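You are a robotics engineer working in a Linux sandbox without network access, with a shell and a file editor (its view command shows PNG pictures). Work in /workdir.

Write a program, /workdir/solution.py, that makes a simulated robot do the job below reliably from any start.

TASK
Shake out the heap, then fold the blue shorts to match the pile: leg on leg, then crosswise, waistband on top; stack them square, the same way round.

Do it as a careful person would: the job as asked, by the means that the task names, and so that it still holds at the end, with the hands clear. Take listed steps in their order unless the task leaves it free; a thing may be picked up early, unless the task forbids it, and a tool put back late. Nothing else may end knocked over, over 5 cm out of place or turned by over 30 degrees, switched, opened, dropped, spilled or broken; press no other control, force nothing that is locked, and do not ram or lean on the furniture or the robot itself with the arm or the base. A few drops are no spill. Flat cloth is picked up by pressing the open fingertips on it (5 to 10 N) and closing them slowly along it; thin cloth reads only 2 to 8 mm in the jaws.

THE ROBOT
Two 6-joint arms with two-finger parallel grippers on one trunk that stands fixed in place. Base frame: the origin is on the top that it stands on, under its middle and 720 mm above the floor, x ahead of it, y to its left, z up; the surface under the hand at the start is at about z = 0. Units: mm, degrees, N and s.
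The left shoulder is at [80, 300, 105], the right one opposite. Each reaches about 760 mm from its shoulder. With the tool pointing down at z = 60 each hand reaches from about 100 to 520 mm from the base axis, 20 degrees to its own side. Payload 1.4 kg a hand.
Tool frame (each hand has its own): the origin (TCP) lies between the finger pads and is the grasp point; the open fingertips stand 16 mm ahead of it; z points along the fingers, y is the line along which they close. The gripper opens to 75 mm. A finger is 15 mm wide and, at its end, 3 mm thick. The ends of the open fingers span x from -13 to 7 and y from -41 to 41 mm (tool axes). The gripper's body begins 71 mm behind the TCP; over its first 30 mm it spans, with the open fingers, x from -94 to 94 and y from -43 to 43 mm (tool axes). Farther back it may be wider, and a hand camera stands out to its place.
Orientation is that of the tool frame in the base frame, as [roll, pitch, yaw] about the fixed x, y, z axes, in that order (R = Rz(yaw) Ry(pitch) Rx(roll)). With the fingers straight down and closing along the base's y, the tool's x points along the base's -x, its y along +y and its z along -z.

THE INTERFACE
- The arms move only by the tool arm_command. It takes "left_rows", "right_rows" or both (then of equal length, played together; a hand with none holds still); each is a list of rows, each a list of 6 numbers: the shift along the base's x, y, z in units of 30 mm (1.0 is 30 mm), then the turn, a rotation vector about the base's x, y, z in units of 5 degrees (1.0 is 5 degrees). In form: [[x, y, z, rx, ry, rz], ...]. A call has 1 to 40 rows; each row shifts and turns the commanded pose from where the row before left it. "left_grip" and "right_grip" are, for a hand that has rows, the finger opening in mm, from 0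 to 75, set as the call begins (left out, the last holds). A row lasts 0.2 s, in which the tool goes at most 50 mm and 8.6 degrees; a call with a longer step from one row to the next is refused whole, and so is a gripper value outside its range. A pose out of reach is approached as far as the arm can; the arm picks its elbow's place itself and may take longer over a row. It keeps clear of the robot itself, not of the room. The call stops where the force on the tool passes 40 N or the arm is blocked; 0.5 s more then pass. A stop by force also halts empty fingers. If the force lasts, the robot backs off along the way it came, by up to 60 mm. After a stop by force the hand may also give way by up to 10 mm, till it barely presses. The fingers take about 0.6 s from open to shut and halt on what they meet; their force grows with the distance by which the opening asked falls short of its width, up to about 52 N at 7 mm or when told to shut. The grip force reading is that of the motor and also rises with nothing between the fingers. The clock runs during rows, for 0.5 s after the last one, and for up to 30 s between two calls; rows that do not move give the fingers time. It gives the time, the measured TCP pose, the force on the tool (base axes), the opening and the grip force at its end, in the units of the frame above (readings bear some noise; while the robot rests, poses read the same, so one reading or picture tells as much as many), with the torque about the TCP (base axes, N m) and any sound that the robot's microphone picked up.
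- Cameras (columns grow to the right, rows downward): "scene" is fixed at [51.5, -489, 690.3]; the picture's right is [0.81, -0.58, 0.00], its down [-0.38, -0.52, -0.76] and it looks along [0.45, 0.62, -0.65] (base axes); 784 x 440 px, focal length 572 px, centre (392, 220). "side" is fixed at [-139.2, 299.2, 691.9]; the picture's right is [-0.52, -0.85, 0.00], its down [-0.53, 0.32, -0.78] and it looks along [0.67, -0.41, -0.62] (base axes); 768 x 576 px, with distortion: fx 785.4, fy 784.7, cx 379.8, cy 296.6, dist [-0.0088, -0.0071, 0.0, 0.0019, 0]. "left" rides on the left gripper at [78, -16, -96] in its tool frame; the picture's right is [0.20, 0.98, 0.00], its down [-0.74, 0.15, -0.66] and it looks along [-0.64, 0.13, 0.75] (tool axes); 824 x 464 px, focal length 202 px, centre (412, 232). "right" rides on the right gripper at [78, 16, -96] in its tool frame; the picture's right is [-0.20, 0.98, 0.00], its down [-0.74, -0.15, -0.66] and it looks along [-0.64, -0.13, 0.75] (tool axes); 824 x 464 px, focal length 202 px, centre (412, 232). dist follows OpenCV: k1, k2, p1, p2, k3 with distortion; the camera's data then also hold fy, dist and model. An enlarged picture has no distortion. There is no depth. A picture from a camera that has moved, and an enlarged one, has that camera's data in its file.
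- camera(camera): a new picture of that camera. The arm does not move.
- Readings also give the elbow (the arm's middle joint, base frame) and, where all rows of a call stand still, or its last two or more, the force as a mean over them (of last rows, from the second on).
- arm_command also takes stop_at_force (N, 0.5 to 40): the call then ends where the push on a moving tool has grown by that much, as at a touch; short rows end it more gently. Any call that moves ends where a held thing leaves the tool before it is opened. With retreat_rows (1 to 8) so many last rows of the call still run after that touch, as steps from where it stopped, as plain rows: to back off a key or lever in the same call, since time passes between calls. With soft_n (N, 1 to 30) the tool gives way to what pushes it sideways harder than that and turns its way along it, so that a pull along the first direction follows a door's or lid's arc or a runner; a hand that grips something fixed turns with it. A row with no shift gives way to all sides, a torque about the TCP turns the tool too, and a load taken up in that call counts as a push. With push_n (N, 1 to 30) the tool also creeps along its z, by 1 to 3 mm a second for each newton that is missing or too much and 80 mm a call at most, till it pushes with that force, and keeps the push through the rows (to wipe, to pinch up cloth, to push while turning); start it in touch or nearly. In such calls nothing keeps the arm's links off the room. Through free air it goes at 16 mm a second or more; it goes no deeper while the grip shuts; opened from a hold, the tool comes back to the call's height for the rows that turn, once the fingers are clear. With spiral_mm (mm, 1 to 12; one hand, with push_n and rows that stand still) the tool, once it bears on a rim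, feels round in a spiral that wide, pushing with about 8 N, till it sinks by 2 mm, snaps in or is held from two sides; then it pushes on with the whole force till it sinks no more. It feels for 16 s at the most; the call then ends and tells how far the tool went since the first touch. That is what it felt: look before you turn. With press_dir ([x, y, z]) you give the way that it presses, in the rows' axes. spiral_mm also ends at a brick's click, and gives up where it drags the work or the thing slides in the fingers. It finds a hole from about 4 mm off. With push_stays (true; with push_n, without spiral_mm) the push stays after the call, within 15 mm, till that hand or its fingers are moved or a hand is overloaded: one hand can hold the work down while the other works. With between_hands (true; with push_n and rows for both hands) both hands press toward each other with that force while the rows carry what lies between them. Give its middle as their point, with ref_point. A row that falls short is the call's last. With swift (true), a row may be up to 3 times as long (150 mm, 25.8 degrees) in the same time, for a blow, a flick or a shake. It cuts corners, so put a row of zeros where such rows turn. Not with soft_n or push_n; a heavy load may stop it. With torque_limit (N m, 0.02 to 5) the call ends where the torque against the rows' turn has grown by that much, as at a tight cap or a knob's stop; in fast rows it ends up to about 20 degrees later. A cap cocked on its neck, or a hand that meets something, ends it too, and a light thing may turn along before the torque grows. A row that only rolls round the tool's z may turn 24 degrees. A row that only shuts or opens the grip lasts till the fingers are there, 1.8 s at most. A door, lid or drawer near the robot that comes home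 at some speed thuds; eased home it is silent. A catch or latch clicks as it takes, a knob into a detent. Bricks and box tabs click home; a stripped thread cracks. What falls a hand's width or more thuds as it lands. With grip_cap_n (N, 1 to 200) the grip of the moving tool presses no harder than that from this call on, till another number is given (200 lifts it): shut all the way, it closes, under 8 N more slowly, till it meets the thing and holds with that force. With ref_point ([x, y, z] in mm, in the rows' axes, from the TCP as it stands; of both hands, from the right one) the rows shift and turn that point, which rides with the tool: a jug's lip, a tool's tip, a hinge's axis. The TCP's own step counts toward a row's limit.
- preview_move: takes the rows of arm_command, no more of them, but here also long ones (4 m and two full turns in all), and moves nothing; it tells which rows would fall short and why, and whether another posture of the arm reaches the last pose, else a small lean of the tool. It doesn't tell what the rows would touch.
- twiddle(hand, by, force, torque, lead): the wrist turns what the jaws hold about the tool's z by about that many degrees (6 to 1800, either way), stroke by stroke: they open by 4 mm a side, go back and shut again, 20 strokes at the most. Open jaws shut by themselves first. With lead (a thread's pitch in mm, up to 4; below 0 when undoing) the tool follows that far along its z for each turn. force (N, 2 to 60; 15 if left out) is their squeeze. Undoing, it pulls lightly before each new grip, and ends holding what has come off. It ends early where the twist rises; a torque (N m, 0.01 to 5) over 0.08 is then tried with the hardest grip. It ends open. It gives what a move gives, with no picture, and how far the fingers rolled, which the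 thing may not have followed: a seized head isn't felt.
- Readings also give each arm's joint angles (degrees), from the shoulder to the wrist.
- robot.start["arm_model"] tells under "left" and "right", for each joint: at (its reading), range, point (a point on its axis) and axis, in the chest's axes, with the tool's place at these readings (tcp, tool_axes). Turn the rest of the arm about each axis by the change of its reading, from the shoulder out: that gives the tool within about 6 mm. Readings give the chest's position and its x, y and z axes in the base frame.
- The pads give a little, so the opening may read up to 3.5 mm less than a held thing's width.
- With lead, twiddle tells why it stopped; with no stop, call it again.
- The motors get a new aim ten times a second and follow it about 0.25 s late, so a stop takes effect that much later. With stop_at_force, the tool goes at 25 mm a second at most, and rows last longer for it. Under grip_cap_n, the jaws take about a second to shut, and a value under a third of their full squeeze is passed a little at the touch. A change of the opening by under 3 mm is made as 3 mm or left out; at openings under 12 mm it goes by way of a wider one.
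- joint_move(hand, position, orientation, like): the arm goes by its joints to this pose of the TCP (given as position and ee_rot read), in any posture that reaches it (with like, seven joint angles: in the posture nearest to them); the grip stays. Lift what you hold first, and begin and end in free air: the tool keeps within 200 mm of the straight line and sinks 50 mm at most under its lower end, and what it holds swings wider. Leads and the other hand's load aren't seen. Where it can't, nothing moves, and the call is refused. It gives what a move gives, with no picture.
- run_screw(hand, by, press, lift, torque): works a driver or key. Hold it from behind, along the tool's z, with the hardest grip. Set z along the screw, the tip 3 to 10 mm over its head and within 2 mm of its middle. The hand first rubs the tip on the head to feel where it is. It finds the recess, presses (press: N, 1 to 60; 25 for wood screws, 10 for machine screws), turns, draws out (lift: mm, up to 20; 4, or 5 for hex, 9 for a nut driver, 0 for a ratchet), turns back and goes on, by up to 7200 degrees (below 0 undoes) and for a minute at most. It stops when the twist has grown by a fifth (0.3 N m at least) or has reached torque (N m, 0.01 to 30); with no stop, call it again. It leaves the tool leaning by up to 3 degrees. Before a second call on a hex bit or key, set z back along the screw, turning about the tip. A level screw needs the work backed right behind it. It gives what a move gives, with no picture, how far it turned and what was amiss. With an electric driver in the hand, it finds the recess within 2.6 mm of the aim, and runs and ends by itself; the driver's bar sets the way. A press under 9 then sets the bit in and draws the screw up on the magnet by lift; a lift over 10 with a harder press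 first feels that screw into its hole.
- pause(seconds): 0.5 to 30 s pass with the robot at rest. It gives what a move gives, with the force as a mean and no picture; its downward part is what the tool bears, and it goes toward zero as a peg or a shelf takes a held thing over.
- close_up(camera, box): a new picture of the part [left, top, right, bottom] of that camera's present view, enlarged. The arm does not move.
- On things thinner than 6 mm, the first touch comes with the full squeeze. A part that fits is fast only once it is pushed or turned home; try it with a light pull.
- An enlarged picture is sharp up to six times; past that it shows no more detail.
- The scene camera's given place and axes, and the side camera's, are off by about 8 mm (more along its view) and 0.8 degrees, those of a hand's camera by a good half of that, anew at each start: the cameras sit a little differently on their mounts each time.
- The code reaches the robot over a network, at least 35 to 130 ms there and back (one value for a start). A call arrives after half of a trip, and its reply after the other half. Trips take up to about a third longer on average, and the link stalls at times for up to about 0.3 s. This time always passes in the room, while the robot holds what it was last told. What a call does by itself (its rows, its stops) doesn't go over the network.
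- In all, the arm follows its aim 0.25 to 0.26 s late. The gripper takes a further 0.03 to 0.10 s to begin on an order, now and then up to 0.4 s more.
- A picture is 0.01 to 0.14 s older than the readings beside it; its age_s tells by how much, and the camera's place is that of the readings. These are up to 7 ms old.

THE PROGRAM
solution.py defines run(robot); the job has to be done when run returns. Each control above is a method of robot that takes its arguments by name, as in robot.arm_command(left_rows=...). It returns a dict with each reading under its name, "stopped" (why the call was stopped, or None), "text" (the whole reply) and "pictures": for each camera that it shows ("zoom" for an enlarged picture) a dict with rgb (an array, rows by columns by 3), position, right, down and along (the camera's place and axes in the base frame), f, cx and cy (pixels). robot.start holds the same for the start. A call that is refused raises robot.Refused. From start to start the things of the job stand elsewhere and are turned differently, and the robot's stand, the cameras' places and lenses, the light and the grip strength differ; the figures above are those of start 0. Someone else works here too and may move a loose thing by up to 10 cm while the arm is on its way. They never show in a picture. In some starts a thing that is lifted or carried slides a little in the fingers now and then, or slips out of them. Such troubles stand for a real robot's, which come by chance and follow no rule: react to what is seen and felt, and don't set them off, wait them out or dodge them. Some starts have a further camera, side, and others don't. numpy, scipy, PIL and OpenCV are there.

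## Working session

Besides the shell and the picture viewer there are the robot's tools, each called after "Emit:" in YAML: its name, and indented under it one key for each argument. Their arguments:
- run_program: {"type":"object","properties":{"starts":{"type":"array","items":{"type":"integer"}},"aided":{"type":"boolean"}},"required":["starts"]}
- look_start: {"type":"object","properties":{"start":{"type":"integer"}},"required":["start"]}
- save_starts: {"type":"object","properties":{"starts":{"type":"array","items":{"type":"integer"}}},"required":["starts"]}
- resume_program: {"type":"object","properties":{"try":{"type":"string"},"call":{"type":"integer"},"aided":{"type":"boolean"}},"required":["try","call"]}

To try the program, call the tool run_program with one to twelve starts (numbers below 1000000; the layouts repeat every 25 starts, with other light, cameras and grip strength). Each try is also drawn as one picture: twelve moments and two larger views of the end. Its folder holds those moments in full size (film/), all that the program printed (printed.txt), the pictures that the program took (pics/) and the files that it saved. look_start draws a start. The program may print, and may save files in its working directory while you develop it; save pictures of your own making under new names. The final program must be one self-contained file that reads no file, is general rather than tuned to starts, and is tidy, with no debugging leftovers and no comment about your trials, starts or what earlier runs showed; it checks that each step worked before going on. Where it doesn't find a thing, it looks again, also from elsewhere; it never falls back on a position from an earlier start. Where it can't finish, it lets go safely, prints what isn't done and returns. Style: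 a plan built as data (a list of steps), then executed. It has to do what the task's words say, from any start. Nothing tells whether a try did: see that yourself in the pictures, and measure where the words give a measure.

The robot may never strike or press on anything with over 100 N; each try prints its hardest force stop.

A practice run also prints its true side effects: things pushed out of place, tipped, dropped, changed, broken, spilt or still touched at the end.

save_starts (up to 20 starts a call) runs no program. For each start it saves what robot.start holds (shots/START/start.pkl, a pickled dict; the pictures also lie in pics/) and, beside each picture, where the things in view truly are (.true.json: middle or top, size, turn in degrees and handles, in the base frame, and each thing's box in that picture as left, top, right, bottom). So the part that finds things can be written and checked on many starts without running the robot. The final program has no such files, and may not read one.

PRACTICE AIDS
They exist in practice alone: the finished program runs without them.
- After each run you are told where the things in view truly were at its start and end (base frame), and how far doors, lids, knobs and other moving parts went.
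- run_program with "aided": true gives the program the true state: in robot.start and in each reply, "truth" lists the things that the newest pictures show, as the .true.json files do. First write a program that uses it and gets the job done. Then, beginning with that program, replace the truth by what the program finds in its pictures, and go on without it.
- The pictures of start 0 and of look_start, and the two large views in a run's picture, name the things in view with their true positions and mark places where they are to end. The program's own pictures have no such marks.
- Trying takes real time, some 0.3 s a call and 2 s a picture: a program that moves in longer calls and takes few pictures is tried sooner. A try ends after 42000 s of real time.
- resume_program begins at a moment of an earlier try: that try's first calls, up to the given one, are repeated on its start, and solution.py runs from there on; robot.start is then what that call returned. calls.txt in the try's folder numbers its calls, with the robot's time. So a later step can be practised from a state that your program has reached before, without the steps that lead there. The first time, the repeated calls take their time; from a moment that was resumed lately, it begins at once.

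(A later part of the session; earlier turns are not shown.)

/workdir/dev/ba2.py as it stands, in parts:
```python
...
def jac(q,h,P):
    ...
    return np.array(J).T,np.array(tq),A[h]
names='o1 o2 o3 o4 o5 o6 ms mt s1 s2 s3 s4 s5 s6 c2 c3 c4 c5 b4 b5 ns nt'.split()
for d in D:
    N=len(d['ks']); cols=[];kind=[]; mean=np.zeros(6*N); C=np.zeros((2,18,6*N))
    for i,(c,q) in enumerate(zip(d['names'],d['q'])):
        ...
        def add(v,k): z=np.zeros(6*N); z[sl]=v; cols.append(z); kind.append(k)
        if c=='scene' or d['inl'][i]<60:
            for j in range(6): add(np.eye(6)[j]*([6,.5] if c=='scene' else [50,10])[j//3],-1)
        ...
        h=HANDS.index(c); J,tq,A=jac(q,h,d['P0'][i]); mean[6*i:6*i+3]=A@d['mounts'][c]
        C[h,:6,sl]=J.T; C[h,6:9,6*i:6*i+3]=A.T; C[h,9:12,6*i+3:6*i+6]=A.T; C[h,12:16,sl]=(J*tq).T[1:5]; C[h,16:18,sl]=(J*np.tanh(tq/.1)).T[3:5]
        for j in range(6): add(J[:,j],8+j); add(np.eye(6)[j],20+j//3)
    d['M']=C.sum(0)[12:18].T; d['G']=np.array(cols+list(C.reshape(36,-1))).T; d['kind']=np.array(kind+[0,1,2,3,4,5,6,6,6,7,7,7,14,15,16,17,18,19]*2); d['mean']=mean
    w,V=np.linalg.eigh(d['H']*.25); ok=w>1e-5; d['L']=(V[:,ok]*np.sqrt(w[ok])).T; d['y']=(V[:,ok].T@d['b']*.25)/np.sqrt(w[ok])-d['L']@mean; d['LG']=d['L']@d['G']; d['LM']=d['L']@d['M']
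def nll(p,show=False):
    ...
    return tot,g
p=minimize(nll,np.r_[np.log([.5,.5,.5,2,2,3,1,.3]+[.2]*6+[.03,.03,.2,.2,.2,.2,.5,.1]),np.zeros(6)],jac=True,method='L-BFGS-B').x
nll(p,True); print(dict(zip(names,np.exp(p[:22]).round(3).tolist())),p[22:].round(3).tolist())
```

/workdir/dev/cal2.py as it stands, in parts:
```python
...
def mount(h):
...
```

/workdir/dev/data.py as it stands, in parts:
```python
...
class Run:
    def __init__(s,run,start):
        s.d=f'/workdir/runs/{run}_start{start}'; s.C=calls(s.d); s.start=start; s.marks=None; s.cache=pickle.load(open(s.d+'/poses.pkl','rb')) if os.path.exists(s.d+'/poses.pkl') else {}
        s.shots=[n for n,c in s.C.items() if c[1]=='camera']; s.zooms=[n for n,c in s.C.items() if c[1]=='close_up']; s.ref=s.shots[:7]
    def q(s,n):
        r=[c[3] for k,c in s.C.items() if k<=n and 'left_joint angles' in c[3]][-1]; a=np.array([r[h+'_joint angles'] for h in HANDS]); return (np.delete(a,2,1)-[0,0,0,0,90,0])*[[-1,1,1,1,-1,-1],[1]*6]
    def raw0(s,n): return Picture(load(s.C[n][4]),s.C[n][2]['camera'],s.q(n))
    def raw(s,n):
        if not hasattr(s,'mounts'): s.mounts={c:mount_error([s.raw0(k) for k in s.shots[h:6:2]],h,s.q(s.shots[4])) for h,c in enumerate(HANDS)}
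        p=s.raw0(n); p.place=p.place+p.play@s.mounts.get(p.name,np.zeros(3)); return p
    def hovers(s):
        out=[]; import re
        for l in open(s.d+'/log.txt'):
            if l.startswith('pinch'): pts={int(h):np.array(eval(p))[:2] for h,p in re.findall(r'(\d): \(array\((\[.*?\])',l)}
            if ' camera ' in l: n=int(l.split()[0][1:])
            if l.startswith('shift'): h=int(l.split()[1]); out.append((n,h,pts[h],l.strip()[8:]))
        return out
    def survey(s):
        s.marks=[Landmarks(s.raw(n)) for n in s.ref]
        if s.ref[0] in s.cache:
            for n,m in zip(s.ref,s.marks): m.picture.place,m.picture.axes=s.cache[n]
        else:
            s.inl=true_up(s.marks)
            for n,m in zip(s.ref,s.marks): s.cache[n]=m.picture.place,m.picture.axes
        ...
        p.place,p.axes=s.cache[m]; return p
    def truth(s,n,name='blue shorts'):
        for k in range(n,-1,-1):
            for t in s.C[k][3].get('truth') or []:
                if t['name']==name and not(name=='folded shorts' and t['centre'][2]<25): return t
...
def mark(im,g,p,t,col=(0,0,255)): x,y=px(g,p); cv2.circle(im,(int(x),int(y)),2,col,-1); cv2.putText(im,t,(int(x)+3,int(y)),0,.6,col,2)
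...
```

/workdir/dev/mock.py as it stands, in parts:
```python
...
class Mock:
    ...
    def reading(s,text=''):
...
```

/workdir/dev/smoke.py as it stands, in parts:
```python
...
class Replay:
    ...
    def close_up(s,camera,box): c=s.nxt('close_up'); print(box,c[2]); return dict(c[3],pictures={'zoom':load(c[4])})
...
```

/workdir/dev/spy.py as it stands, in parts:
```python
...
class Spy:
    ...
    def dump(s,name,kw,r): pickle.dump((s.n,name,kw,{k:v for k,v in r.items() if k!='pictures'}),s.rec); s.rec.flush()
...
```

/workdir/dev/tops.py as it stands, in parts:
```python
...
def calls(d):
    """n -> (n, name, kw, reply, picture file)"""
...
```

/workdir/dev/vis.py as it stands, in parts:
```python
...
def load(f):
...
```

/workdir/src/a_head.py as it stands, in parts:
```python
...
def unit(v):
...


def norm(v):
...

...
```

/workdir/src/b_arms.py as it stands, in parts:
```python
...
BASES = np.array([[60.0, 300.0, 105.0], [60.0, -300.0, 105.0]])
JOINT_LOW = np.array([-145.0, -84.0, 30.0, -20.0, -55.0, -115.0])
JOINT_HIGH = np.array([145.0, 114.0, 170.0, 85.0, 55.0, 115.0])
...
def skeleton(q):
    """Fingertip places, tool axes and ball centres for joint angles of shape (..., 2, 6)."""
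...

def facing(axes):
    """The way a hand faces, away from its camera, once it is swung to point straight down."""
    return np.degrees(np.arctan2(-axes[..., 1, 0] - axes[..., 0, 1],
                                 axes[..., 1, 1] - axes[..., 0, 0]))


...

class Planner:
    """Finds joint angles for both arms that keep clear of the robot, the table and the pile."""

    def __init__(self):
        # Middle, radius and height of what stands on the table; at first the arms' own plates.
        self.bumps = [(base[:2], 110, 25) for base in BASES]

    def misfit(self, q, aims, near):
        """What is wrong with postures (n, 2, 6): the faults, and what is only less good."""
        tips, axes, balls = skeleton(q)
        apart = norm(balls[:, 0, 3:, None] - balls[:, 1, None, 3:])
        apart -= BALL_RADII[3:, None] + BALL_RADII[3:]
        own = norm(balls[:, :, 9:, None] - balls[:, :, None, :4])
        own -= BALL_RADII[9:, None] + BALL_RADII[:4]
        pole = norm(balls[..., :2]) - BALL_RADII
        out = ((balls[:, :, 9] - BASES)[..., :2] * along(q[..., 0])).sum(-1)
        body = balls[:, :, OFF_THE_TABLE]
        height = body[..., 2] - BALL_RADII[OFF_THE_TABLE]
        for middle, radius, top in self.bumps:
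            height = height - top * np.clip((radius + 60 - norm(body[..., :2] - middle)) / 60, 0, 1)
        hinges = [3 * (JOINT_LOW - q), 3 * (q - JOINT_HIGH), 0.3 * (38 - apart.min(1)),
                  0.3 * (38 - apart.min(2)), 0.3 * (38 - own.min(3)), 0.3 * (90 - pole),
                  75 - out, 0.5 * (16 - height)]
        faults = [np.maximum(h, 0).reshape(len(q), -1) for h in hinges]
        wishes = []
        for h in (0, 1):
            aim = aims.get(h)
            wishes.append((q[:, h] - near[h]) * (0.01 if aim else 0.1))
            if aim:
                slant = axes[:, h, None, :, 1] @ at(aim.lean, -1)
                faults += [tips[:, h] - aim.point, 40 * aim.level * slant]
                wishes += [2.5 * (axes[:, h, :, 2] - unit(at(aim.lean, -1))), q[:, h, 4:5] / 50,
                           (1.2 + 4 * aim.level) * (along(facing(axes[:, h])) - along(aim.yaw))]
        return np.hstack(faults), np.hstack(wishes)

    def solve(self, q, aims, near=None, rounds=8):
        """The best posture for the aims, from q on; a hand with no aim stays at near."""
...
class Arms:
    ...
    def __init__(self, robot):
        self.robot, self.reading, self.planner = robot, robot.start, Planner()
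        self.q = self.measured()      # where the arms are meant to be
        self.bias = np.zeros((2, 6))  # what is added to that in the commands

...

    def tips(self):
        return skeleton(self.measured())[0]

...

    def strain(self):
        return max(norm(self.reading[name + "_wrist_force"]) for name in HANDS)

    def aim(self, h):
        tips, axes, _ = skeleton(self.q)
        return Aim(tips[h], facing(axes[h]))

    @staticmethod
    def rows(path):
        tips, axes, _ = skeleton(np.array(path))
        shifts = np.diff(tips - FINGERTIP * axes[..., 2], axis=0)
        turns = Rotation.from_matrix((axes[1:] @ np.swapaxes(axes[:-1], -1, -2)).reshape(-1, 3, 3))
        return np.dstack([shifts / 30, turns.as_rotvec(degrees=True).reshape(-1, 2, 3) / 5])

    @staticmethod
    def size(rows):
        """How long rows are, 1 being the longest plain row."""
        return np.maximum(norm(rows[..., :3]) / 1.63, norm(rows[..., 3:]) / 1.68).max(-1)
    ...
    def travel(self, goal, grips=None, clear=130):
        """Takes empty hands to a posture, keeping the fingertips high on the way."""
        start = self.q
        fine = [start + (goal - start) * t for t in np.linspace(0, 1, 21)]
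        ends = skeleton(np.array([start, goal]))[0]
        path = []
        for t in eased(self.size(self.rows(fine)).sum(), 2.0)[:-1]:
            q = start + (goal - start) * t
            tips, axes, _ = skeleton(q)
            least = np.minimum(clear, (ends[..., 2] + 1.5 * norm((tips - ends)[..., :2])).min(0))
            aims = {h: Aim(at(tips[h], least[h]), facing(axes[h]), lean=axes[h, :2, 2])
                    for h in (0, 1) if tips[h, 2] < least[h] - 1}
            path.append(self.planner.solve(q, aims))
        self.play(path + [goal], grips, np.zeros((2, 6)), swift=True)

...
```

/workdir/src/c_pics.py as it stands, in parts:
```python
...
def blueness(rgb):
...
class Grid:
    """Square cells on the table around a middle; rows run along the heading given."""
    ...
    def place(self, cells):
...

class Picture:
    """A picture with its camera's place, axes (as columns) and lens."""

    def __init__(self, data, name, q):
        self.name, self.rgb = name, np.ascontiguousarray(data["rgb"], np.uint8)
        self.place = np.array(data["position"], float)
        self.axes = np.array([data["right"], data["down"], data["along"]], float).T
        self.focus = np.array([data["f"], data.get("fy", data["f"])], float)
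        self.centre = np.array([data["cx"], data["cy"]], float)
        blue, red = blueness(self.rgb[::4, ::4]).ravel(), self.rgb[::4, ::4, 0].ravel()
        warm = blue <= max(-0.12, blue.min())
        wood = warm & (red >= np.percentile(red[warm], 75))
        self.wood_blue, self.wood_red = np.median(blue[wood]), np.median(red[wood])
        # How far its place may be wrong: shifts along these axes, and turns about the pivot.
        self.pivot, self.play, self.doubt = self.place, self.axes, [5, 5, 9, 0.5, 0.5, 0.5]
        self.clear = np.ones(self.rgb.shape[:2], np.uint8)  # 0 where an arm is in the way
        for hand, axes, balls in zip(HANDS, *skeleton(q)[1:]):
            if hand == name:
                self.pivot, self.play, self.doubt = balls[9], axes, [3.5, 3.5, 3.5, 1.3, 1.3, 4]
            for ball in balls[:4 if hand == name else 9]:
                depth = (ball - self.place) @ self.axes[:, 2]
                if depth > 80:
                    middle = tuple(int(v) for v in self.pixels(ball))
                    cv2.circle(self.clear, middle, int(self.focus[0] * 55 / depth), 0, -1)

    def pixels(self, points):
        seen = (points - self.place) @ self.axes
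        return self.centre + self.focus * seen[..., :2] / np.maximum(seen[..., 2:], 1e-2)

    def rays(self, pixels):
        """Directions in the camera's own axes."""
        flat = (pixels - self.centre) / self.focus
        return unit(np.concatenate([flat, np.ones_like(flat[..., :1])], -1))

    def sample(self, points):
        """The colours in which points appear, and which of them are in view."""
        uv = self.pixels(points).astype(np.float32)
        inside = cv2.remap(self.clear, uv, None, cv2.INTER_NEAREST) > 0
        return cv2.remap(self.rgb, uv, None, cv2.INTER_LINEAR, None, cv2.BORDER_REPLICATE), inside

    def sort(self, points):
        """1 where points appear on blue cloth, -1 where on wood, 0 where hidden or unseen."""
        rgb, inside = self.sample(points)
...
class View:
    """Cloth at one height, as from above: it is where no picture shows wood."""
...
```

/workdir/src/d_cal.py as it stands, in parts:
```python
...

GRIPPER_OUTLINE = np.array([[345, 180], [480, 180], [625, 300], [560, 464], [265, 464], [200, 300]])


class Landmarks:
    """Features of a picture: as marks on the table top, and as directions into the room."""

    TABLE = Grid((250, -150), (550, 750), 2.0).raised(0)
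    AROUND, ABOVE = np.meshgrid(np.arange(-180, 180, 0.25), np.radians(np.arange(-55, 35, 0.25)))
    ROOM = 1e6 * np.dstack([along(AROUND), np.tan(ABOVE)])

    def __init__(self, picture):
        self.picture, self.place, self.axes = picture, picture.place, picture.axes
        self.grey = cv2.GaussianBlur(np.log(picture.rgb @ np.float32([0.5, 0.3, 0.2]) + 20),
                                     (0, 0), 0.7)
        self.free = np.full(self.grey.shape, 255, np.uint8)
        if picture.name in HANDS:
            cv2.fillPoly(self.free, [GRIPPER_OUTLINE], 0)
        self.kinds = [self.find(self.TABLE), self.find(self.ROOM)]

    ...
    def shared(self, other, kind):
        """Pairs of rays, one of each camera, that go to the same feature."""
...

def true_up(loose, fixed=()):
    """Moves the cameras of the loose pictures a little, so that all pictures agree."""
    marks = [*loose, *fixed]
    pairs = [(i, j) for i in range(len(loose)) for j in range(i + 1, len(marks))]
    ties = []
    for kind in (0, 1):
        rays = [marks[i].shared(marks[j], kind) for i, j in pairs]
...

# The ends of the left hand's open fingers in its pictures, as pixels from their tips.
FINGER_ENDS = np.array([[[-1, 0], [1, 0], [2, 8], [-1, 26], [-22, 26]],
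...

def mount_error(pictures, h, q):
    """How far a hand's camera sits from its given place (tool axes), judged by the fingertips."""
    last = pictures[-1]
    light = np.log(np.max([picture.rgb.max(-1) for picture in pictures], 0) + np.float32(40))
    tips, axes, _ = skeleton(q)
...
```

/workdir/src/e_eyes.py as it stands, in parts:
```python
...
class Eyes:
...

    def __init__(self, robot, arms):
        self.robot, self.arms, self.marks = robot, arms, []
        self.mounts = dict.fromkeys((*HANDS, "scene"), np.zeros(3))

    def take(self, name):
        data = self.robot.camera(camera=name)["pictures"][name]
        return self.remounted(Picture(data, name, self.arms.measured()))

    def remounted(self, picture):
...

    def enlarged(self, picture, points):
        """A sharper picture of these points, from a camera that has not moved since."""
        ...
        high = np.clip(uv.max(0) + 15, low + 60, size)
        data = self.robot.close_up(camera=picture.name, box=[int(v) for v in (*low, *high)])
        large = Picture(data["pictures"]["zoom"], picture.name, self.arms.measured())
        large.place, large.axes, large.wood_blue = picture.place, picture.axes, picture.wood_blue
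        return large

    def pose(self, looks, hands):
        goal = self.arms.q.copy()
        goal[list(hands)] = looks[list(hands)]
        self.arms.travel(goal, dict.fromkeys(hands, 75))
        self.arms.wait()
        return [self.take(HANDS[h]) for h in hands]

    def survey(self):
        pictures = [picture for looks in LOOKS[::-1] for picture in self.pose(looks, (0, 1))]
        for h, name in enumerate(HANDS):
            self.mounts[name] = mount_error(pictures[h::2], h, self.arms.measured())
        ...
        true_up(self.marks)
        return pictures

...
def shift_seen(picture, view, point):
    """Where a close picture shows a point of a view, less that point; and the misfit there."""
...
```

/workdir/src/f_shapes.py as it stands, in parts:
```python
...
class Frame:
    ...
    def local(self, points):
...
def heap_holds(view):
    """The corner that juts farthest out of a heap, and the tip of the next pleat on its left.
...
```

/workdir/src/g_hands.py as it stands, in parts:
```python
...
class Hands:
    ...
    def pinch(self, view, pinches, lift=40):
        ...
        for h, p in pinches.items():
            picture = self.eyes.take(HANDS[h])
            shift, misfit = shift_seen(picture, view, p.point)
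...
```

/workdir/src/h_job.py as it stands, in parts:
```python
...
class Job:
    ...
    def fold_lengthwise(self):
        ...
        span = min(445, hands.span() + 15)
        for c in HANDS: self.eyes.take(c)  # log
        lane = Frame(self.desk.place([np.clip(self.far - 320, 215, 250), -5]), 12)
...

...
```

```bash
cd /workdir && cp -r src /tmp/src_014 && mkdir -p old && cp -r src old/src_014 && python3 - <<'E'
import re
def sub(f,a,b):
    s=open(f).read(); assert s.count(a)==1,(f,a,s.count(a)); open(f,'w').write(s.replace(a,b))
def between(f,a,b,new):
    s=open(f).read(); i=s.index(a); j=s.index(b,i); open(f,'w').write(s[:i]+new+s[j:])
between('src/c_pics.py','class Picture:','    def pixels(','''class Picture:
    """A picture from a hand's camera, with that camera's place, axes (as columns) and lens."""

    def __init__(self, data, h, q):
        self.h, self.q, self.rgb = h, q, np.ascontiguousarray(data["rgb"], np.uint8)
        self.place = np.array(data["position"], float)
        self.axes = np.array([data["right"], data["down"], data["along"]], float).T
        self.focus, self.centre = data["f"], np.array([data["cx"], data["cy"]], float)
        blue, red = blueness(self.rgb[::4, ::4]).ravel(), self.rgb[::4, ::4, 0].ravel()
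        warm = blue <= max(-0.12, blue.min())
        wood = warm & (red >= np.percentile(red[warm], 75))
        self.wood_blue, self.wood_red = np.median(blue[wood]), np.median(red[wood])
        tips, axes, balls = skeleton(q)
        self.mount = (self.place - tips[h]) @ axes[h], axes[h].T @ self.axes
        self.errors = np.zeros(12)
        self.clear = np.ones(self.rgb.shape[:2], np.uint8)  # 0 where an arm is in the way
        for ball in [*balls[h, :4], *balls[1 - h, :9]]:
            depth = (ball - self.place) @ self.axes[:, 2]
            if depth > 80:
                middle = tuple(int(v) for v in self.pixels(ball))
                cv2.circle(self.clear, middle, int(self.focus * 55 / depth), 0, -1)

    def camera(self, errors):
        """The camera's place and axes, given the errors of six joints, its seat and its turn."""
        tips, axes, _ = skeleton(self.q + errors[..., None, :6])
        tip, tool = tips[..., self.h, :], axes[..., self.h, :, :]
        turn = Rotation.from_rotvec(errors[..., 9:], degrees=True).as_matrix()
        seat = (tool * (self.mount[0] + errors[..., None, 6:9])).sum(-1)
        return tip + seat, tool @ turn @ self.mount[1]

    def corrected(self, errors):
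        self.errors, (self.place, self.axes) = errors, self.camera(errors)
        return self

''')
sub('src/d_cal.py','''        self.picture, self.place, self.axes = picture, picture.place, picture.axes
''','''        self.picture = picture
''')
sub('src/d_cal.py','''        self.free = np.full(self.grey.shape, 255, np.uint8)
        if picture.name in HANDS:
            cv2.fillPoly(self.free, [GRIPPER_OUTLINE], 0)
''','''        self.free = cv2.fillPoly(np.full(self.grey.shape, 255, np.uint8), [GRIPPER_OUTLINE], 0)
''')
sub('src/d_cal.py','''[265, 464], [200, 300]])
''','''[265, 464], [200, 300]])
# The likely errors of a hand's camera: those that last, and those of a single picture.
LASTING = np.array([0.7, 0.3, 0.3, 2.1, 1.4, 2.7, 1.2, 1.2, 1.5, 0.3, 0.3, 0.3])
PASSING = np.array([0.15, 0.15, 0.1, 0.1, 0.35, 0.25, 1.0, 1.0, 1.0, 0.05, 0.05, 0.05])
''')
between('src/d_cal.py','def true_up(','# The ends of the left','''def true_up(loose, fixed=(), lasting=0.0):
    """Moves the loose pictures' cameras till all agree; gives each hand's lasting errors."""
    marks, pictures = [*loose, *fixed], [mark.picture for mark in loose]
    pairs = [(i, j) for i in range(len(loose)) for j in range(i + 1, len(marks))]
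    ties = []
    for kind in (0, 1):
        rays = [marks[i].shared(marks[j], kind) for i, j in pairs]
        ties.append((np.repeat(pairs, [len(r) for r in rays], axis=0), np.concatenate(rays)))

    def gaps(moved=0, *camera):
        places = np.array([mark.picture.place for mark in marks])
        axes = np.array([mark.picture.axes for mark in marks])
        if camera:
            places[moved], axes[moved] = camera
        (eye, ray), (far_eye, far_ray) = [
            (places[who], np.einsum("nkij,nkj->nki", axes[who], rays)) for who, rays in ties]
        depth = -eye[..., 2] / np.minimum(ray[..., 2], -0.05)
        hits = (eye + ray * depth[..., None])[..., :2]
        planes = np.cross(far_eye[:, :1] - far_eye[:, 1:], far_ray)
        skew = (planes[:, 0] * far_ray[:, 1]).sum(1) / (norm(planes).mean(1) + 10)
        return np.vstack([(hits[:, 0] - hits[:, 1]) / (0.005 * norm(depth))[:, None],
                          np.outer(skew / 0.003, [1, 0])])

    owners = np.eye(2)[:, [picture.h for picture in pictures]]
    effect = np.vstack([np.kron(owners, lasting * np.eye(12)),
                        np.kron(np.eye(len(loose)), np.diag(PASSING))])
    x = np.zeros(len(effect))
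    for scale in (25, 20, 14, 10, 7, 5, 3, 2, 2, 1.4, 1, 1):
        gap = gaps()
        weight = 1 / (1 + (gap ** 2).sum(1, keepdims=True) / scale ** 2)
        slope = effect @ [((gaps(i, *camera) - gap) * weight).ravel() / 1e-3
                          for i, picture in enumerate(pictures)
                          for camera in zip(*picture.camera(picture.errors + 1e-3 * np.eye(12)))]
        step = -np.linalg.solve(slope @ slope.T + np.eye(len(x)), slope @ (gap * weight).ravel() + x)
        x += step
        for picture, change in zip(pictures, (step @ effect).reshape(-1, 12)):
            picture.corrected(picture.errors + change)
    return lasting * x[:24].reshape(2, 12)


''')
sub('src/d_cal.py','def mount_error(pictures, h, q):','def mount_error(pictures):')
sub('src/d_cal.py','''    last = pictures[-1]
''','''    last, h = pictures[-1], pictures[-1].h
''')
sub('src/d_cal.py','    tips, axes, _ = skeleton(q)\n    ends','    tips, axes, _ = skeleton(last.q)\n    ends')
between('src/e_eyes.py','    def __init__(self, robot, arms):','    def enlarged(','''    def __init__(self, robot, arms):
        self.robot, self.arms, self.marks, self.errors = robot, arms, [], np.zeros((2, 12))

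    def take(self, h):
        data = self.robot.camera(camera=HANDS[h])["pictures"][HANDS[h]]
        return Picture(data, h, self.arms.read()).corrected(self.errors[h].copy())

''')
between('src/e_eyes.py','        data = self.robot.close_up(','        large.place,','''        data = self.robot.close_up(camera=HANDS[picture.h], box=[int(v) for v in (*low, *high)])
        large = Picture(data["pictures"]["zoom"], picture.h, picture.q)
''')
sub('src/e_eyes.py','[self.take(HANDS[h]) for h in hands]','[self.take(h) for h in hands]')
between('src/e_eyes.py','        for h, name in enumerate(HANDS):','        return pictures','''        self.errors[:, 6:9] = [mount_error(pictures[h::2]) for h in (0, 1)]
        self.marks = [Landmarks(p.corrected(self.errors[p.h].copy())) for p in pictures]
        self.errors += true_up(self.marks, lasting=LASTING)
        self.arms.correct(self.errors[:, :6])
''')
between('src/b_arms.py','        self.q = self.measured()      # where','    def tips(','''        self.errors = np.zeros((2, 6))  # how far the joints truly stand from their readings
        self.q = self.measured()        # where the arms are meant to be
        self.bias = np.zeros((2, 6))    # what is added to that in the commands

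    def correct(self, errors):
        self.q, self.errors = self.q + errors - self.errors, errors
        self.planner.limits = JOINT_LOW + errors, JOINT_HIGH + errors

    def read(self):
        angles = np.array([self.reading[name + "_joint angles"] for name in HANDS])
        angles = np.delete(angles, 2, axis=1) - [0, 0, 0, 0, 90, 0]
        return angles * [[-1, 1, 1, 1, -1, -1], [1, 1, 1, 1, 1, 1]]

    def measured(self):
        return self.read() + self.errors

''')
sub('src/b_arms.py','''    @staticmethod
    def rows(path):
        tips, axes, _ = skeleton(np.array(path))''','''    def rows(self, path):
        tips, axes, _ = skeleton(np.array(path) - self.errors)''')
sub('src/b_arms.py','''for base in BASES]
''','''for base in BASES]
        self.limits = JOINT_LOW, JOINT_HIGH
''')
sub('src/b_arms.py','3 * (JOINT_LOW - q), 3 * (q - JOINT_HIGH)','3 * (self.limits[0] - q), 3 * (q - self.limits[1])')
sub('src/e_eyes.py','looks[list(hands)]','(looks + self.arms.errors)[list(hands)]')
s=open('src/g_hands.py').read().replace('take(HANDS[h])','take(h)'); open('src/g_hands.py','w').write(s)
s=open('src/h_job.py').read().replace('for c in HANDS: self.eyes.take(c)','for c in (0, 1): self.eyes.take(c)'); open('src/h_job.py','w').write(s)
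between('dev/data.py','    def __init__(s,run,start):','    def hovers(','''    def __init__(s,run,start):
        s.d=f'/workdir/runs/{run}_start{start}'; s.C=calls(s.d); s.start=start; s.marks=None; s.cache=pickle.load(open(s.d+'/errs.pkl','rb')) if os.path.exists(s.d+'/errs.pkl') else {}
        s.shots=[n for n,c in s.C.items() if c[1]=='camera' and c[2]['camera'] in HANDS]; s.zooms=[n for n,c in s.C.items() if c[1]=='close_up']; s.ref=[k for k in s.shots if k<s.zooms[0]]
    def q(s,n):
        r=[c[3] for k,c in s.C.items() if k<=n and 'left_joint angles' in c[3]][-1]; a=np.array([r[h+'_joint angles'] for h in HANDS]); return (np.delete(a,2,1)-[0,0,0,0,90,0])*[[-1,1,1,1,-1,-1],[1]*6]
    def raw0(s,n): return Picture(load(s.C[n][4]),HANDS.index(s.C[n][2]['camera']),s.q(n))
    def errors(s):
        if 'E' not in s.cache: s.survey()
        return s.cache['E']
    def qt(s,n): return s.q(n)+s.errors()[:,:6]
    def raw(s,n): p=s.raw0(n); return p.corrected(s.errors()[p.h].copy())
''')
between('dev/data.py','    def survey(s):','    def truth(','''    def save(s): pickle.dump(s.cache,open(s.d+'/errs.pkl','wb'))
    def survey(s):
        P=[s.raw0(n) for n in s.ref]; E=np.zeros((2,12)); E[:,6:9]=[mount_error(P[h::2]) for h in(0,1)]; s.marks=[Landmarks(p.corrected(E[p.h].copy())) for p in P]
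        if 'E' in s.cache:
            for n,p in zip(s.ref,P): p.corrected(s.cache[n])
        else: s.cache['E']=E+true_up(s.marks,lasting=LASTING); s.cache.update({n:p.errors for n,p in zip(s.ref,P)}); s.save()
    def pic(s,n):
        p=s.raw(n); m=max(k for k in s.shots if k<=n and s.C[k][2]['camera']==HANDS[p.h])
        if m not in s.cache:
            if not s.marks: s.survey()
            q=s.raw(m); true_up([Landmarks(q)],s.marks); s.cache[m]=q.errors; s.save()
        return p.corrected(s.cache[m])
''')
E
cat > /tmp/a.py <<'E'
import sys; sys.path.insert(0,'/workdir/dev')
from data import *
from multiprocessing import Pool
def f(s):
    R=Run('014',s); R.cache={}; t=time.time(); E=R.errors(); t=time.time()-t; Z=[]
    for n,c in R.C.items():
        for h in(0,1):
            if c[1]=='arm_command' and c[2].get(HANDS[h]+'_grip')==0: Z.append([s,h,skeleton(R.q(n))[0][h,2],skeleton(R.qt(n))[0][h,2],skeleton(R.qt(n))[1][h,2,0],norm(skeleton(R.q(n))[0][h,:2]-BASES[h,:2])])
    pile,ov=fit(View(Grid((250,-100),(500,700),3.),[m.picture for m in R.marks],40),FOLDED); T=R.truth(7,'folded shorts')
    print(s,round(t),E[0,:6],E[1,:6],Frame(np.array(T['centre'][:2]),T['yaw']-90).local(pile.place([136,145])),round(pile.angle-T['yaw']+90,1),flush=True); return Z
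Z=np.array(sum(Pool(2).map(f,[108,116,118,119,110,102,115,124,103,112,114,117]),[])); np.save('/tmp/Z',Z)
print('raw',Z[:,2].mean(),Z[:,2].std(),'cal',Z[:,3].mean(),Z[:,3].std()); X=np.c_[np.ones(len(Z)),Z[:,4],abs(Z[:,4]),Z[:,5]/100]
for c in(2,3): b=np.linalg.lstsq(X,Z[:,c])[0]; print(b,(Z[:,c]-X@b).std())
E
OMP_NUM_THREADS=1 OPENBLAS_NUM_THREADS=1 python3 /tmp/a.py
```

```text
118 3 [ 0.7  0.   0.1  1.8 -1.4  3.3] [ 0.9 -0.  -0.1 -1.8 -0.3  2.6] [9.  1.8] 0.2
108 3 [-1.1 -0.1 -0.1 -3.1  0.8  3.4] [-0.9  0.1  0.1  0.1 -0.2  2.2] [ -0.5 -10.4] -1.3
119 3 [-0.8 -0.2 -0.2 -3.7 -0.4  2.1] [ 0.6 -0.  -0.1 -3.2  1.9  0.8] [16.7 -4.5] -0.7
116 3 [ 1.2  0.2  0.  -0.8  2.7  1. ] [-0.1 -0.  -0.  -2.6 -2.3 -3.8] [11.7  4.1] -0.6
110 3 [ 0.3  0.  -0.1 -0.5  2.2  2.3] [-0.   0.1  0.  -0.1  0.2 -2.8] [-0.5  0.4] -0.7
115 3 [-0.3  0.2  0.  -2.3  2.4 -1.7] [-0.3  0.1  0.   0.2  1.6 -5.1] [  1.8 -10.1] -1.2
124 3 [-0.8 -0.3 -0.1 -0.5 -1.   0.4] [-0.3  0.2  0.1  0.8  0.2 -0.5] [-0.6 -1.6] -1.7
102 4 [-0.   0.1  0.   2.9  2.  -1.9] [-0.7  0.4  0.3  3.2 -0.9 -6.7] [-11.1  -4.6] -0.3
114 3 [ 0.2 -0.1 -0.   0.3 -0.8 -2.3] [-0.   0.2  0.1 -0.6 -0.4  1.3] [3.5 2.6] -1.2
103 4 [ 0.5  0.2  0.1  2.  -1.9 -0.7] [ 1.4 -0.1 -0.1 -1.9  0.4  2.8] [9.2 4.2] -0.2
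112 5 [-1.1 -0.1 -0.1  1.9  1.2  1.2] [-0.9  0.5  0.3  6.1  1.3 -2.2] [-22.2  -7.5] -2.5
117 5 [0.9 0.3 0.2 2.4 0.5 0.1] [ 0.   0.2  0.1  0.1 -1.5  1.4] [0.4 6.3] 1.1
raw 4.8580984456622 4.011439369751365 cal 4.874057774433817 3.2177839868788722
[0.2 7.3 6.2 1.1] 3.5617288942833696
[1.6 6.4 9.8 0.4] 2.3777312609858487
```

```bash
cd /workdir && cat > /tmp/a.py <<'E'
import sys,re; sys.path.insert(0,'/workdir/dev')
from data import *
for s in [108,116,118,119,110,102,115,124,103,112,114,117]:
    R=Run('014',s); E=R.errors(); T=R.truth(7,'folded shorts'); F=Frame(np.array(T['centre'][:2]),T['yaw']-90); P=[R.pic(k) for k in R.ref]
    v=[float(x) for x in re.findall(r'-?\d+\.\d*',[l for l in open(R.d+'/log.txt') if l.startswith('pile')][0])]; old=Frame(np.array(v[:2]),v[2]); o=''
    g=Grid(F.origin,250,2.)
    for ps in [P]+[[p] for p in P]:
        try: pile,ov=fit(View(g,ps,40),FOLDED,[F.angle]); o+=f" {F.local(pile.place([136,145])).round()}" if ov>.85 else ' -'
        except Trouble: o+=' -'
    W=np.array(R.truth(15)['own_corners'][3][:2]); g=Grid(R.truth(15)['centre'],200,2.); c=heap_holds(View(g,[R.pic(k) for k in R.zooms[:2]]))[0][0]
    print(s,'old',F.local(old.place([136,145])).round(),round(old.angle-F.angle,1),'new',o,'W',(c-W).round(),E[:,6:9].round().ravel())
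E
python3 /tmp/a.py
```

```text
108 old [  4. -10.] -0.6 new  [  0. -11.] - [ -1. -17.] - - - - W [  3. -10.] [-1. -1. -4. -6.  3.  1.]
116 old [9. 5.] -0.9 new  [11.  4.] - [ 11. -14.] [13.  4.] [10. -1.] - - W [ 0. -2.] [ 4. -2. -5. -1.  5.  1.]
118 old [8. 6.] -0.5 new  [9. 1.] - [ 9. -6.] [12. 16.] [7. 1.] - - W [-8.  0.] [-5.  1. -2. -0.  3. -4.]
119 old [16.  2.] -0.2 new  [17. -5.] - [19.  0.] - [15. -4.] - - W [ 5. -1.] [-4.  5. -2. -2. -5. -2.]
110 old [1. 6.] -0.5 new  [-0. -0.] - [ -0. -18.] [0. 1.] [-2. -5.] - - W [-9. -5.] [-1. -2.  0. -1. -1. -0.]
102 old [-4. -8.] -0.6 new  [-11.  -5.] - [-11. -10.] [-10.  -4.] [-12. -11.] - - W [-16.  -8.] [  0.  -2. -11.  -9.  -4.  -2.]
115 old [ 6. -3.] -1.2 new  [  2. -11.] - [  3. -20.] [  3. -10.] [  0. -13.] - - W [ -2. -13.] [-0.  4.  1.  5. -0. -3.]
124 old [ 3. -2.] -1.8 new  [-1. -3.] - [  1. -14.] [-0. -2.] [-2. -7.] - - W [-8. -5.] [ 4.  3. -3. -0.  2.  3.]
103 old [6. 5.] -0.6 new  [9. 3.] - [11. -7.] [10. 10.] [8. 2.] - - W [-10.   2.] [-0. -4. -4.  0. -0.  1.]
112 old [ -9. -17.] -0.9 new  [-22.  -8.] - [-21. -25.] [-22.  -9.] - - - W [-20. -15.] [ 1. -2. -4. -4.  2.  2.]
114 old [3. 2.] -1.1 new  [4. 2.] - [ 6. -3.] [6. 2.] [ 2. -3.] - - W [-7. -5.] [ 2. -5. -1. -0.  0.  2.]
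117 old [ 7. -0.] 0.1 new  [1. 6.] - [  2. -13.] [3. 7.] [-0.  0.] - - W [-16.  -1.] [-6. -2.  4.  1. -3. -3.]
```

```bash
cd /workdir && python3 - <<'E'
s=open('dev/ba2.py').read()
s=s.replace("for d in D:\n    N=len","MODE,LAM=sys.argv[1],float(sys.argv[2]); Q0=np.array([[0,25,77,78,0,0.]]*2)\nfor d in D:\n    N=len")
s=s.replace("C[h,:6,sl]=J.T;","""K=J.copy(); tcp=lambda q:skeleton(q)[0][h]-16*skeleton(q)[1][h][:,2]; J0=jac(Q0,h,tcp(Q0))[0][:3]
        if MODE=='pivot': K[:3,3:]-=LAM*jac(q,h,tcp(q))[0][:3,3:]
        if MODE=='pivotall': K[:3]-=LAM*jac(q,h,tcp(q))[0][:3]
        if MODE=='base': K[:3]-=LAM*J0
        if MODE=='comp': K[:,3:]-=LAM*J[:,:3]@np.linalg.solve(J0[:,:3],J0[:,3:])
        C[h,:6,sl]=K.T;""")
s=s.replace("nll(p,True); print(","print(MODE,LAM,round(nll(p,len(sys.argv)>3)[0]),").replace("method='L-BFGS-B')","method='L-BFGS-B',options=dict(maxiter=60))").replace('round(3)','round(2)')
open('dev/ba2.py','w').write(s)
E
export OMP_NUM_THREADS=1 OPENBLAS_NUM_THREADS=1; printf 'pivot 0\npivot 1\npivotall 1\npivotall .7\nbase 1\ncomp 1\n' | xargs -P2 -L1 python3 dev/ba2.py | tr -d "'"
```

```text
pivot 0.0 8622 {o1: 0.7, o2: 0.28, o3: 0.38, o4: 2.04, o5: 1.42, o6: 2.7, ms: 1.66, mt: 0.3, s1: 0.18, s2: 0.27, s3: 0.01, s4: 0.01, s5: 0.39, s6: 0.23, c2: 0.01, c3: 0.04, c4: 0.07, c5: 0.23, b4: 0.04, b5: 0.25, ns: 2.7, nt: 0.06} [0.04, 0.08, 0.26, -0.06, 0.05, -0.1]
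pivot 1.0 8782 {o1: 0.57, o2: 0.05, o3: 1.31, o4: 1.36, o5: 1.28, o6: 2.68, ms: 3.35, mt: 0.3, s1: 0.2, s2: 0.27, s3: 0.01, s4: 0.0, s5: 0.4, s6: 0.24, c2: 0.02, c3: 0.04, c4: 0.12, c5: 0.28, b4: 0.03, b5: 0.28, ns: 3.04, nt: 0.03} [0.04, 0.1, 0.3, -0.44, -0.02, -0.05]
pivotall 1.0 8800 {o1: 0.64, o2: 0.51, o3: 0.51, o4: 1.27, o5: 1.35, o6: 2.78, ms: 3.12, mt: 0.33, s1: 0.18, s2: 0.3, s3: 0.01, s4: 0.01, s5: 0.4, s6: 0.23, c2: 0.04, c3: 0.22, c4: 0.34, c5: 0.26, b4: 0.04, b5: 0.28, ns: 3.08, nt: 0.02} [0.05, -0.03, -0.02, -0.47, 0.13, -0.0]
pivotall 0.7 8723 {o1: 0.68, o2: 0.19, o3: 0.9, o4: 1.63, o5: 1.39, o6: 2.79, ms: 2.55, mt: 0.31, s1: 0.18, s2: 0.28, s3: 0.01, s4: 0.01, s5: 0.4, s6: 0.23, c2: 0.03, c3: 0.16, c4: 0.19, c5: 0.25, b4: 0.03, b5: 0.29, ns: 2.97, nt: 0.03} [0.05, -0.0, 0.02, -0.35, 0.13, -0.02]
comp 1.0 8682 {o1: 0.87, o2: 1.16, o3: 1.84, o4: 2.18, o5: 1.41, o6: 2.71, ms: 1.81, mt: 0.3, s1: 0.18, s2: 0.27, s3: 0.01, s4: 0.01, s5: 0.39, s6: 0.23, c2: 0.03, c3: 0.03, c4: 0.06, c5: 0.25, b4: 0.04, b5: 0.25, ns: 2.71, nt: 0.03} [0.04, 0.12, 0.31, -0.17, 0.01, -0.07]
base 1.0 8522 {o1: 0.53, o2: 0.24, o3: 0.59, o4: 2.16, o5: 1.34, o6: 2.76, ms: 2.0, mt: 0.29, s1: 0.17, s2: 0.26, s3: 0.01, s4: 0.01, s5: 0.4, s6: 0.24, c2: 0.01, c3: 0.09, c4: 0.11, c5: 0.22, b4: 0.05, b5: 0.25, ns: 2.53, nt: 0.05} [0.04, 0.11, 0.26, -0.22, 0.05, -0.07]
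```

```bash
cd /workdir && cat > dev/ed.py <<'E'
def sub(f,a,b):
    s=open(f).read(); assert s.count(a)==1,(f,a,s.count(a)); open(f,'w').write(s.replace(a,b))
def between(f,a,b,new):
    s=open(f).read(); i=s.index(a); j=s.index(b,i) if b else len(s); open(f,'w').write(s[:i]+new+s[j:])
E
python3 - <<'E'
import sys; sys.path.insert(0,'dev'); from ed import *
f='dev/ba2.py'
sub(f,"for j in range(6): add(J[:,j],8+j)","Bs[h,:,6*i:6*i+3]=np.eye(3)\n        for j in range(6): add(J[:,j],8+j)")
sub(f,"C=np.zeros((2,18,6*N))","C=np.zeros((2,18,6*N)); Bs=np.zeros((2,3,6*N))")
sub(f,"d['M']=C.sum(0)[12:18].T;","d['M']=C.sum(0)[12:18].T; C[:,12:15]=Bs;")
sub(f,"c2 c3 c4 c5","bx by bz c5"); sub(f,"[.03,.03,.2,.2,.2,.2,.5,.1]","[2,2,2,.2,.2,.2,.5,.1]")
sub(f,"d['inl'][i]<60:","d['inl'][i]<60 or (d['P0'][i][2]>250 and c!='scene' and abs(LOOKS-q).max((1,2)).min()>6):")
E
export OMP_NUM_THREADS=1 OPENBLAS_NUM_THREADS=1; printf 'base 0\nbase 1\nbase .7\nbase 1.3\n' | xargs -P2 -L1 python3 dev/ba2.py | tr -d "'"
```

```text
base 0.0 8803 {o1: 0.5, o2: 0.27, o3: 0.29, o4: 2.06, o5: 1.34, o6: 2.69, ms: 1.34, mt: 0.3, s1: 0.19, s2: 0.22, s3: 0.03, s4: 0.02, s5: 0.31, s6: 0.18, bx: 6.15, by: 2.75, bz: 0.85, c5: 0.22, b4: 0.06, b5: 0.25, ns: 1.31, nt: 0.1} [0.03, 0.1, 0.28, 0.03, 0.03, -0.11]
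base 1.0 8761 {o1: 0.5, o2: 0.25, o3: 0.15, o4: 2.16, o5: 1.35, o6: 2.72, ms: 1.49, mt: 0.3, s1: 0.19, s2: 0.23, s3: 0.01, s4: 0.01, s5: 0.31, s6: 0.18, bx: 0.66, by: 0.72, bz: 1.46, c5: 0.23, b4: 0.05, b5: 0.22, ns: 1.3, nt: 0.1} [0.03, 0.09, 0.25, -0.01, 0.04, -0.11]
base 1.3 8775 {o1: 0.53, o2: 0.23, o3: 0.09, o4: 2.13, o5: 1.39, o6: 2.72, ms: 1.57, mt: 0.29, s1: 0.19, s2: 0.22, s3: 0.01, s4: 0.01, s5: 0.31, s6: 0.17, bx: 2.84, by: 0.76, bz: 1.45, c5: 0.24, b4: 0.05, b5: 0.23, ns: 1.31, nt: 0.11} [0.03, 0.09, 0.26, 0.08, 0.03, -0.12]
base 0.7 8762 {o1: 0.46, o2: 0.28, o3: 0.13, o4: 2.15, o5: 1.37, o6: 2.71, ms: 1.45, mt: 0.3, s1: 0.19, s2: 0.22, s3: 0.0, s4: 0.0, s5: 0.31, s6: 0.17, bx: 0.35, by: 1.31, bz: 1.36, c5: 0.27, b4: 0.02, b5: 0.25, ns: 1.3, nt: 0.11} [0.03, 0.09, 0.26, -0.06, 0.03, -0.1]
```

```bash
cd /workdir && cp old/src_014/b_arms.py src/b_arms.py && python3 - <<'E'
import sys,re; sys.path.insert(0,'dev'); from ed import *
f='src/b_arms.py'
sub(f,'''def facing(axes):''','''class Body:
    """The arms as they truly stand, their joints being off from the readings by these errors.

    The readings are zeroed so that they nearly give the hands' true places in the home posture.
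    """

    def __init__(self, home, errors=0.0):
        self.home, self.errors = home, errors
        self.shift = 0.85 * (skeleton(home)[0] - skeleton(home + errors)[0])

    def __call__(self, q):
        tips, axes, balls = skeleton(q + self.errors)
        return tips + self.shift, axes, balls + self.shift[..., None, :]


def facing(axes):''')
s=open(f).read(); i=s.index('class Planner'); s=s[:i]+s[i:].replace('skeleton(','self.body(').replace('self.body(np.array(path))','skeleton(np.array(path))'); open(f,'w').write(s)
sub(f,'''    def __init__(self):
        # Middle''','''    def __init__(self, body):
        self.body = body
        # Middle''')
between(f,'        self.robot, self.reading, self.planner','    def measured','''        self.robot, self.reading = robot, robot.start
        self.q = self.measured()      # where the arms are meant to be
        self.bias = np.zeros((2, 6))  # what is added to that in the commands
        self.planner = Planner(Body(self.q))

    @property
    def body(self):
        return self.planner.body

''')
f='src/c_pics.py'
sub(f,'''    def __init__(self, data, h, q):
        self.h, self.q, self.rgb = h, q, np.ascontiguousarray(data["rgb"], np.uint8)
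''','''    def __init__(self, data, h, q, home):
        self.h, self.q, self.home = h, q, home
        self.rgb = np.ascontiguousarray(data["rgb"], np.uint8)
''')
sub(f,'skeleton(self.q + errors[..., None, :6])','Body(self.home, errors[..., None, :6])(self.q)')
f='src/e_eyes.py'
sub(f,'        return Picture(data, h, self.arms.read()).corrected(self.errors[h].copy())','        picture = Picture(data, h, self.arms.measured(), self.arms.body.home)\n        return picture.corrected(self.errors[h].copy())')
sub(f,'picture.h, picture.q)','picture.h, picture.q, picture.home)')
sub(f,'(looks + self.arms.errors)[list(hands)]','looks[list(hands)]')
sub(f,'self.arms.correct(self.errors[:, :6])','self.arms.planner.body = Body(self.arms.body.home, self.errors[:, :6])')
f='src/d_cal.py'
between(f,'LASTING =','\n\nclass Land','''LASTING = np.array([0.5, 0.25, 0.25, 2.1, 1.4, 2.7, 1.2, 1.2, 1.5, 0.3, 0.3, 0.3])
PASSING = np.array([0.19, 0.2, 0.05, 0.05, 0.38, 0.2, 1.0, 1.0, 1.0, 0.08, 0.08, 0.08])
''')
sub('src/g_hands.py','skeleton(q)','arms.body(q)')
f='dev/data.py'
sub(f,"s.q(n))\n    def errors","s.q(n),s.q(0))\n    def errors")
sub(f,"def qt(s,n): return s.q(n)+s.errors()[:,:6]","def body(s,n): return Body(s.q(0),s.errors()[:,:6])(s.q(n))")
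E
rm -f runs/*/errs.pkl runs/*/poses.pkl; cat > /tmp/a.py <<'E'
import sys; sys.path.insert(0,'/workdir/dev')
from data import *
from multiprocessing import Pool
def f(s):
    R=Run('014',s); R.cache={}; E=R.errors(); Z=[]
    for n,c in R.C.items():
        for h in(0,1):
            if c[1]=='arm_command' and c[2].get(HANDS[h]+'_grip')==0: B=R.body(n); Z.append([s,h,skeleton(R.q(n))[0][h,2],B[0][h,2],B[1][h,2,0],norm(B[0][h,:2]-BASES[h,:2])])
    pile,ov=fit(View(Grid((250,-100),(500,700),3.),[m.picture for m in R.marks],40),FOLDED); T=R.truth(7,'folded shorts')
    W=np.array(R.truth(15)['own_corners'][3][:2]); g=Grid(R.truth(15)['centre'],200,2.); v=View(g,[R.pic(k) for k in R.zooms[:2]]); c=heap_holds(v)[0][0]
    n,h,p,_=R.hovers()[1]; sh=shift_seen(R.raw(n),v,c)[0]
    print(s,E[0,:6],E[1,:6],Frame(np.array(T['centre'][:2]),T['yaw']-90).local(pile.place([136,145])),round(pile.angle-T['yaw']+90,1),'W',c-W,'hover',sh,_[:10],flush=True); return Z
Z=np.array(sum(Pool(2).map(f,[108,116,118,119,110,102,115,124,103,112,114,117]),[])); np.save('/tmp/Z',Z)
print('raw',Z[:,2].mean(),Z[:,2].std(),'cal',Z[:,3].mean(),Z[:,3].std()); X=np.c_[np.ones(len(Z)),Z[:,4],abs(Z[:,4]),Z[:,5]/100]
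for c in(2,3): b=np.linalg.lstsq(X,Z[:,c])[0]; print(b,(Z[:,c]-X@b).std())
E
OMP_NUM_THREADS=1 OPENBLAS_NUM_THREADS=1 python3 /tmp/a.py
```

```text
108 [-0.2  0.  -0.1 -3.3  0.7  3.3] [-0.   0.   0.   0.3 -0.4  2.1] [ 1.7 -6.3] -0.1 W [-3.4 -6.1] hover [ 5. -1.] [1. 5.] [0
118 [-0.1 -0.2 -0.   2.  -1.2  3.4] [ 0.1  0.  -0.  -1.9 -0.2  2.6] [ 3.2 -5.9] -0.8 W [-5.7 -7.2] hover [17.  1.] [ 13. -14.
116 [ 0.7  0.1  0.  -0.7  2.8  1.1] [-0.6  0.  -0.  -2.6 -2.2 -3.7] [3.  1.9] -1.2 W [-5.5 -2. ] hover [14. -4.] [ 16. -11.
119 [-0.3 -0.1 -0.1 -3.9 -0.3  2.3] [ 0.3  0.  -0.  -3.5  1.8  0.5] [ 3.8 -3.8] -0.9 W [-7.7  2.1] hover [ 7. -7.] [ -5. -21.
110 [ 0.4  0.1  0.  -0.6  2.2  2.4] [-0.1  0.1  0.  -0.1  0.2 -2.9] [-0.7  2.8] -0.6 W [-10.   -2.9] hover [10. -9.] [ 6. -8.] 
115 [ 0.3  0.2  0.1 -2.3  2.2 -1.7] [ 0.   0.1  0.   0.2  1.4 -5.3] [ 2.6 -0. ] -1.0 W [-5.6 -6.7] hover [11.  1.] [1. 5.] [0
102 [ 0.1  0.1  0.   2.8  2.  -1.9] [-0.5  0.2  0.1  3.5 -0.9 -6.7] [1.2 1.6] -0.7 W [-6.5 -3. ] hover [ 5. -1.] [11. 12.] 
124 [-0.2 -0.2 -0.1 -0.7 -0.9  0.4] [ 0.   0.1  0.1  0.9  0.1 -0.7] [ 1.6 -0.4] -0.2 W [-9.2 -4.5] hover [ 8. -4.] [4. 0.] [2
103 [-0.3  0.1  0.1  1.9 -1.7 -0.4] [ 0.2 -0.  -0.  -2.1  0.5  2.8] [ 3.6 -4.6] -1.3 W [-5.3 -6.4] hover [ 7. -2.] [  4. -15.
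114 [ 0.  -0.1 -0.   0.2 -0.6 -2.3] [-0.1  0.1  0.  -0.5 -0.4  1.3] [ 1.8 -0.8] -1.0 W [-7.6 -7.3] hover [5. 2.] [4. 0.] [ 
112 [0.1 0.1 0.  1.6 1.1 1.1] [ 0.   0.2  0.1  6.4  1.1 -2.4] [1.2 3.2] -1.0 W [-6.7 -6.1] hover [ 6. -2.] [22. 30.] 
117 [0.3 0.2 0.1 2.4 0.6 0.1] [-0.4  0.2  0.1  0.2 -1.4  1.5] [3.7 1.6] -0.1 W [-10.  -3.] hover [18. -2.] [27. -1.] 
raw 4.8580984456622 4.011439369751365 cal 5.08850175613501 2.987271061913372
[0.4 7.1 6.2 1. ] 3.5837354192098845
[1.7 5.  8.8 0.5] 2.3476072348220267
```

```bash
cd /workdir && cat > /tmp/a.py <<'E'
import sys; sys.path.insert(0,'/workdir/dev')
from data import *
from multiprocessing import Pool
def f(s):
    R=Run('014',s); o=[]
    for i,(n,h,p,_) in enumerate(R.hovers()):
        if i==1: continue
        v=View(Grid(p,200,2.),[R.pic(k) for k in [k for k in R.zooms if k<n][-2:]]); pic=R.raw(n); sh,m=shift_seen(pic,v,p); d=unit(p-pic.place[:2])
        o.append([s,h,i,*sh,sh@d,sh@[-d[1],d[0]],m,p[0]])
    return o
O=np.array(sum(Pool(2).map(f,[108,116,118,119,110,102,115,124,103,114,117]),[]))
for s in np.unique(O[:,0]): print(int(s),*[f"{'lr'[int(o[1])]}({o[3]:.0f},{o[4]:.0f})" for o in O if o[0]==s])
for h in(0,1):
  for far in(0,1): A=O[(O[:,1]==h)&(O[:,2]>0)&((O[:,8]>350)==far)]; print(h,far,len(A),np.median(A[:,3:7],0),A[:,3:7].std(0))
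E
OMP_NUM_THREADS=1 OPENBLAS_NUM_THREADS=1 python3 /tmp/a.py
```

```text
102 l(-3,-1) l(1,2) r(1,3) l(-1,1) r(2,-6) l(-6,0) r(-0,-4)
103 l(-2,-5) l(-2,-3) r(-2,-2) l(-3,-2) r(-2,-3) l(-4,-4) r(-1,0)
108 l(-0,-2) l(-0,-6) r(0,2) l(-0,-4) r(10,-3) l(-14,-7) r(-1,3)
110 l(-2,3) l(-0,-6) r(4,0) l(-3,2) r(18,-19) l(3,0) r(2,9)
114 l(1,-1) l(-0,-5) r(7,-1) l(-2,-2) r(5,-4) l(-5,-1) r(-0,-2)
115 l(-1,2) l(1,-4) r(1,-1) l(-0,-2) r(4,-6) l(4,-2) r(6,-6)
116 l(-2,2) l(-3,-4) r(-1,-1) l(-4,-2) l(-5,1) r(13,5) l(-9,-10) r(-0,-1)
117 l(-2,-5) l(2,-9) r(3,2) l(0,3) r(18,-1)
118 l(1,-4) l(1,-2) r(4,0) l(-0,-3) r(18,7) l(-2,-1) r(1,-1)
119 l(-0,-4) l(5,-4) r(3,-3) l(-3,-3) r(9,-2) l(-5,5) r(-6,4)
124 l(-1,0) l(-2,-6) r(1,-1) l(-5,1) r(1,0) l(-7,-2) r(-3,1)
0 0 27 [-1.  -2.   0.3 -1.9] [2.9 2.8 3.  3.5]
0 1 6 [-4.5 -1.5  0.4 -2.9] [5.3 4.9 5.2 5.7]
1 0 26 [ 1.  -1.   1.6 -1. ] [2.9 3.3 2.8 2.5]
1 1 6 [15.5 -1.5 15.3 -0.7] [3.9 8.4 3.6 8.1]
```

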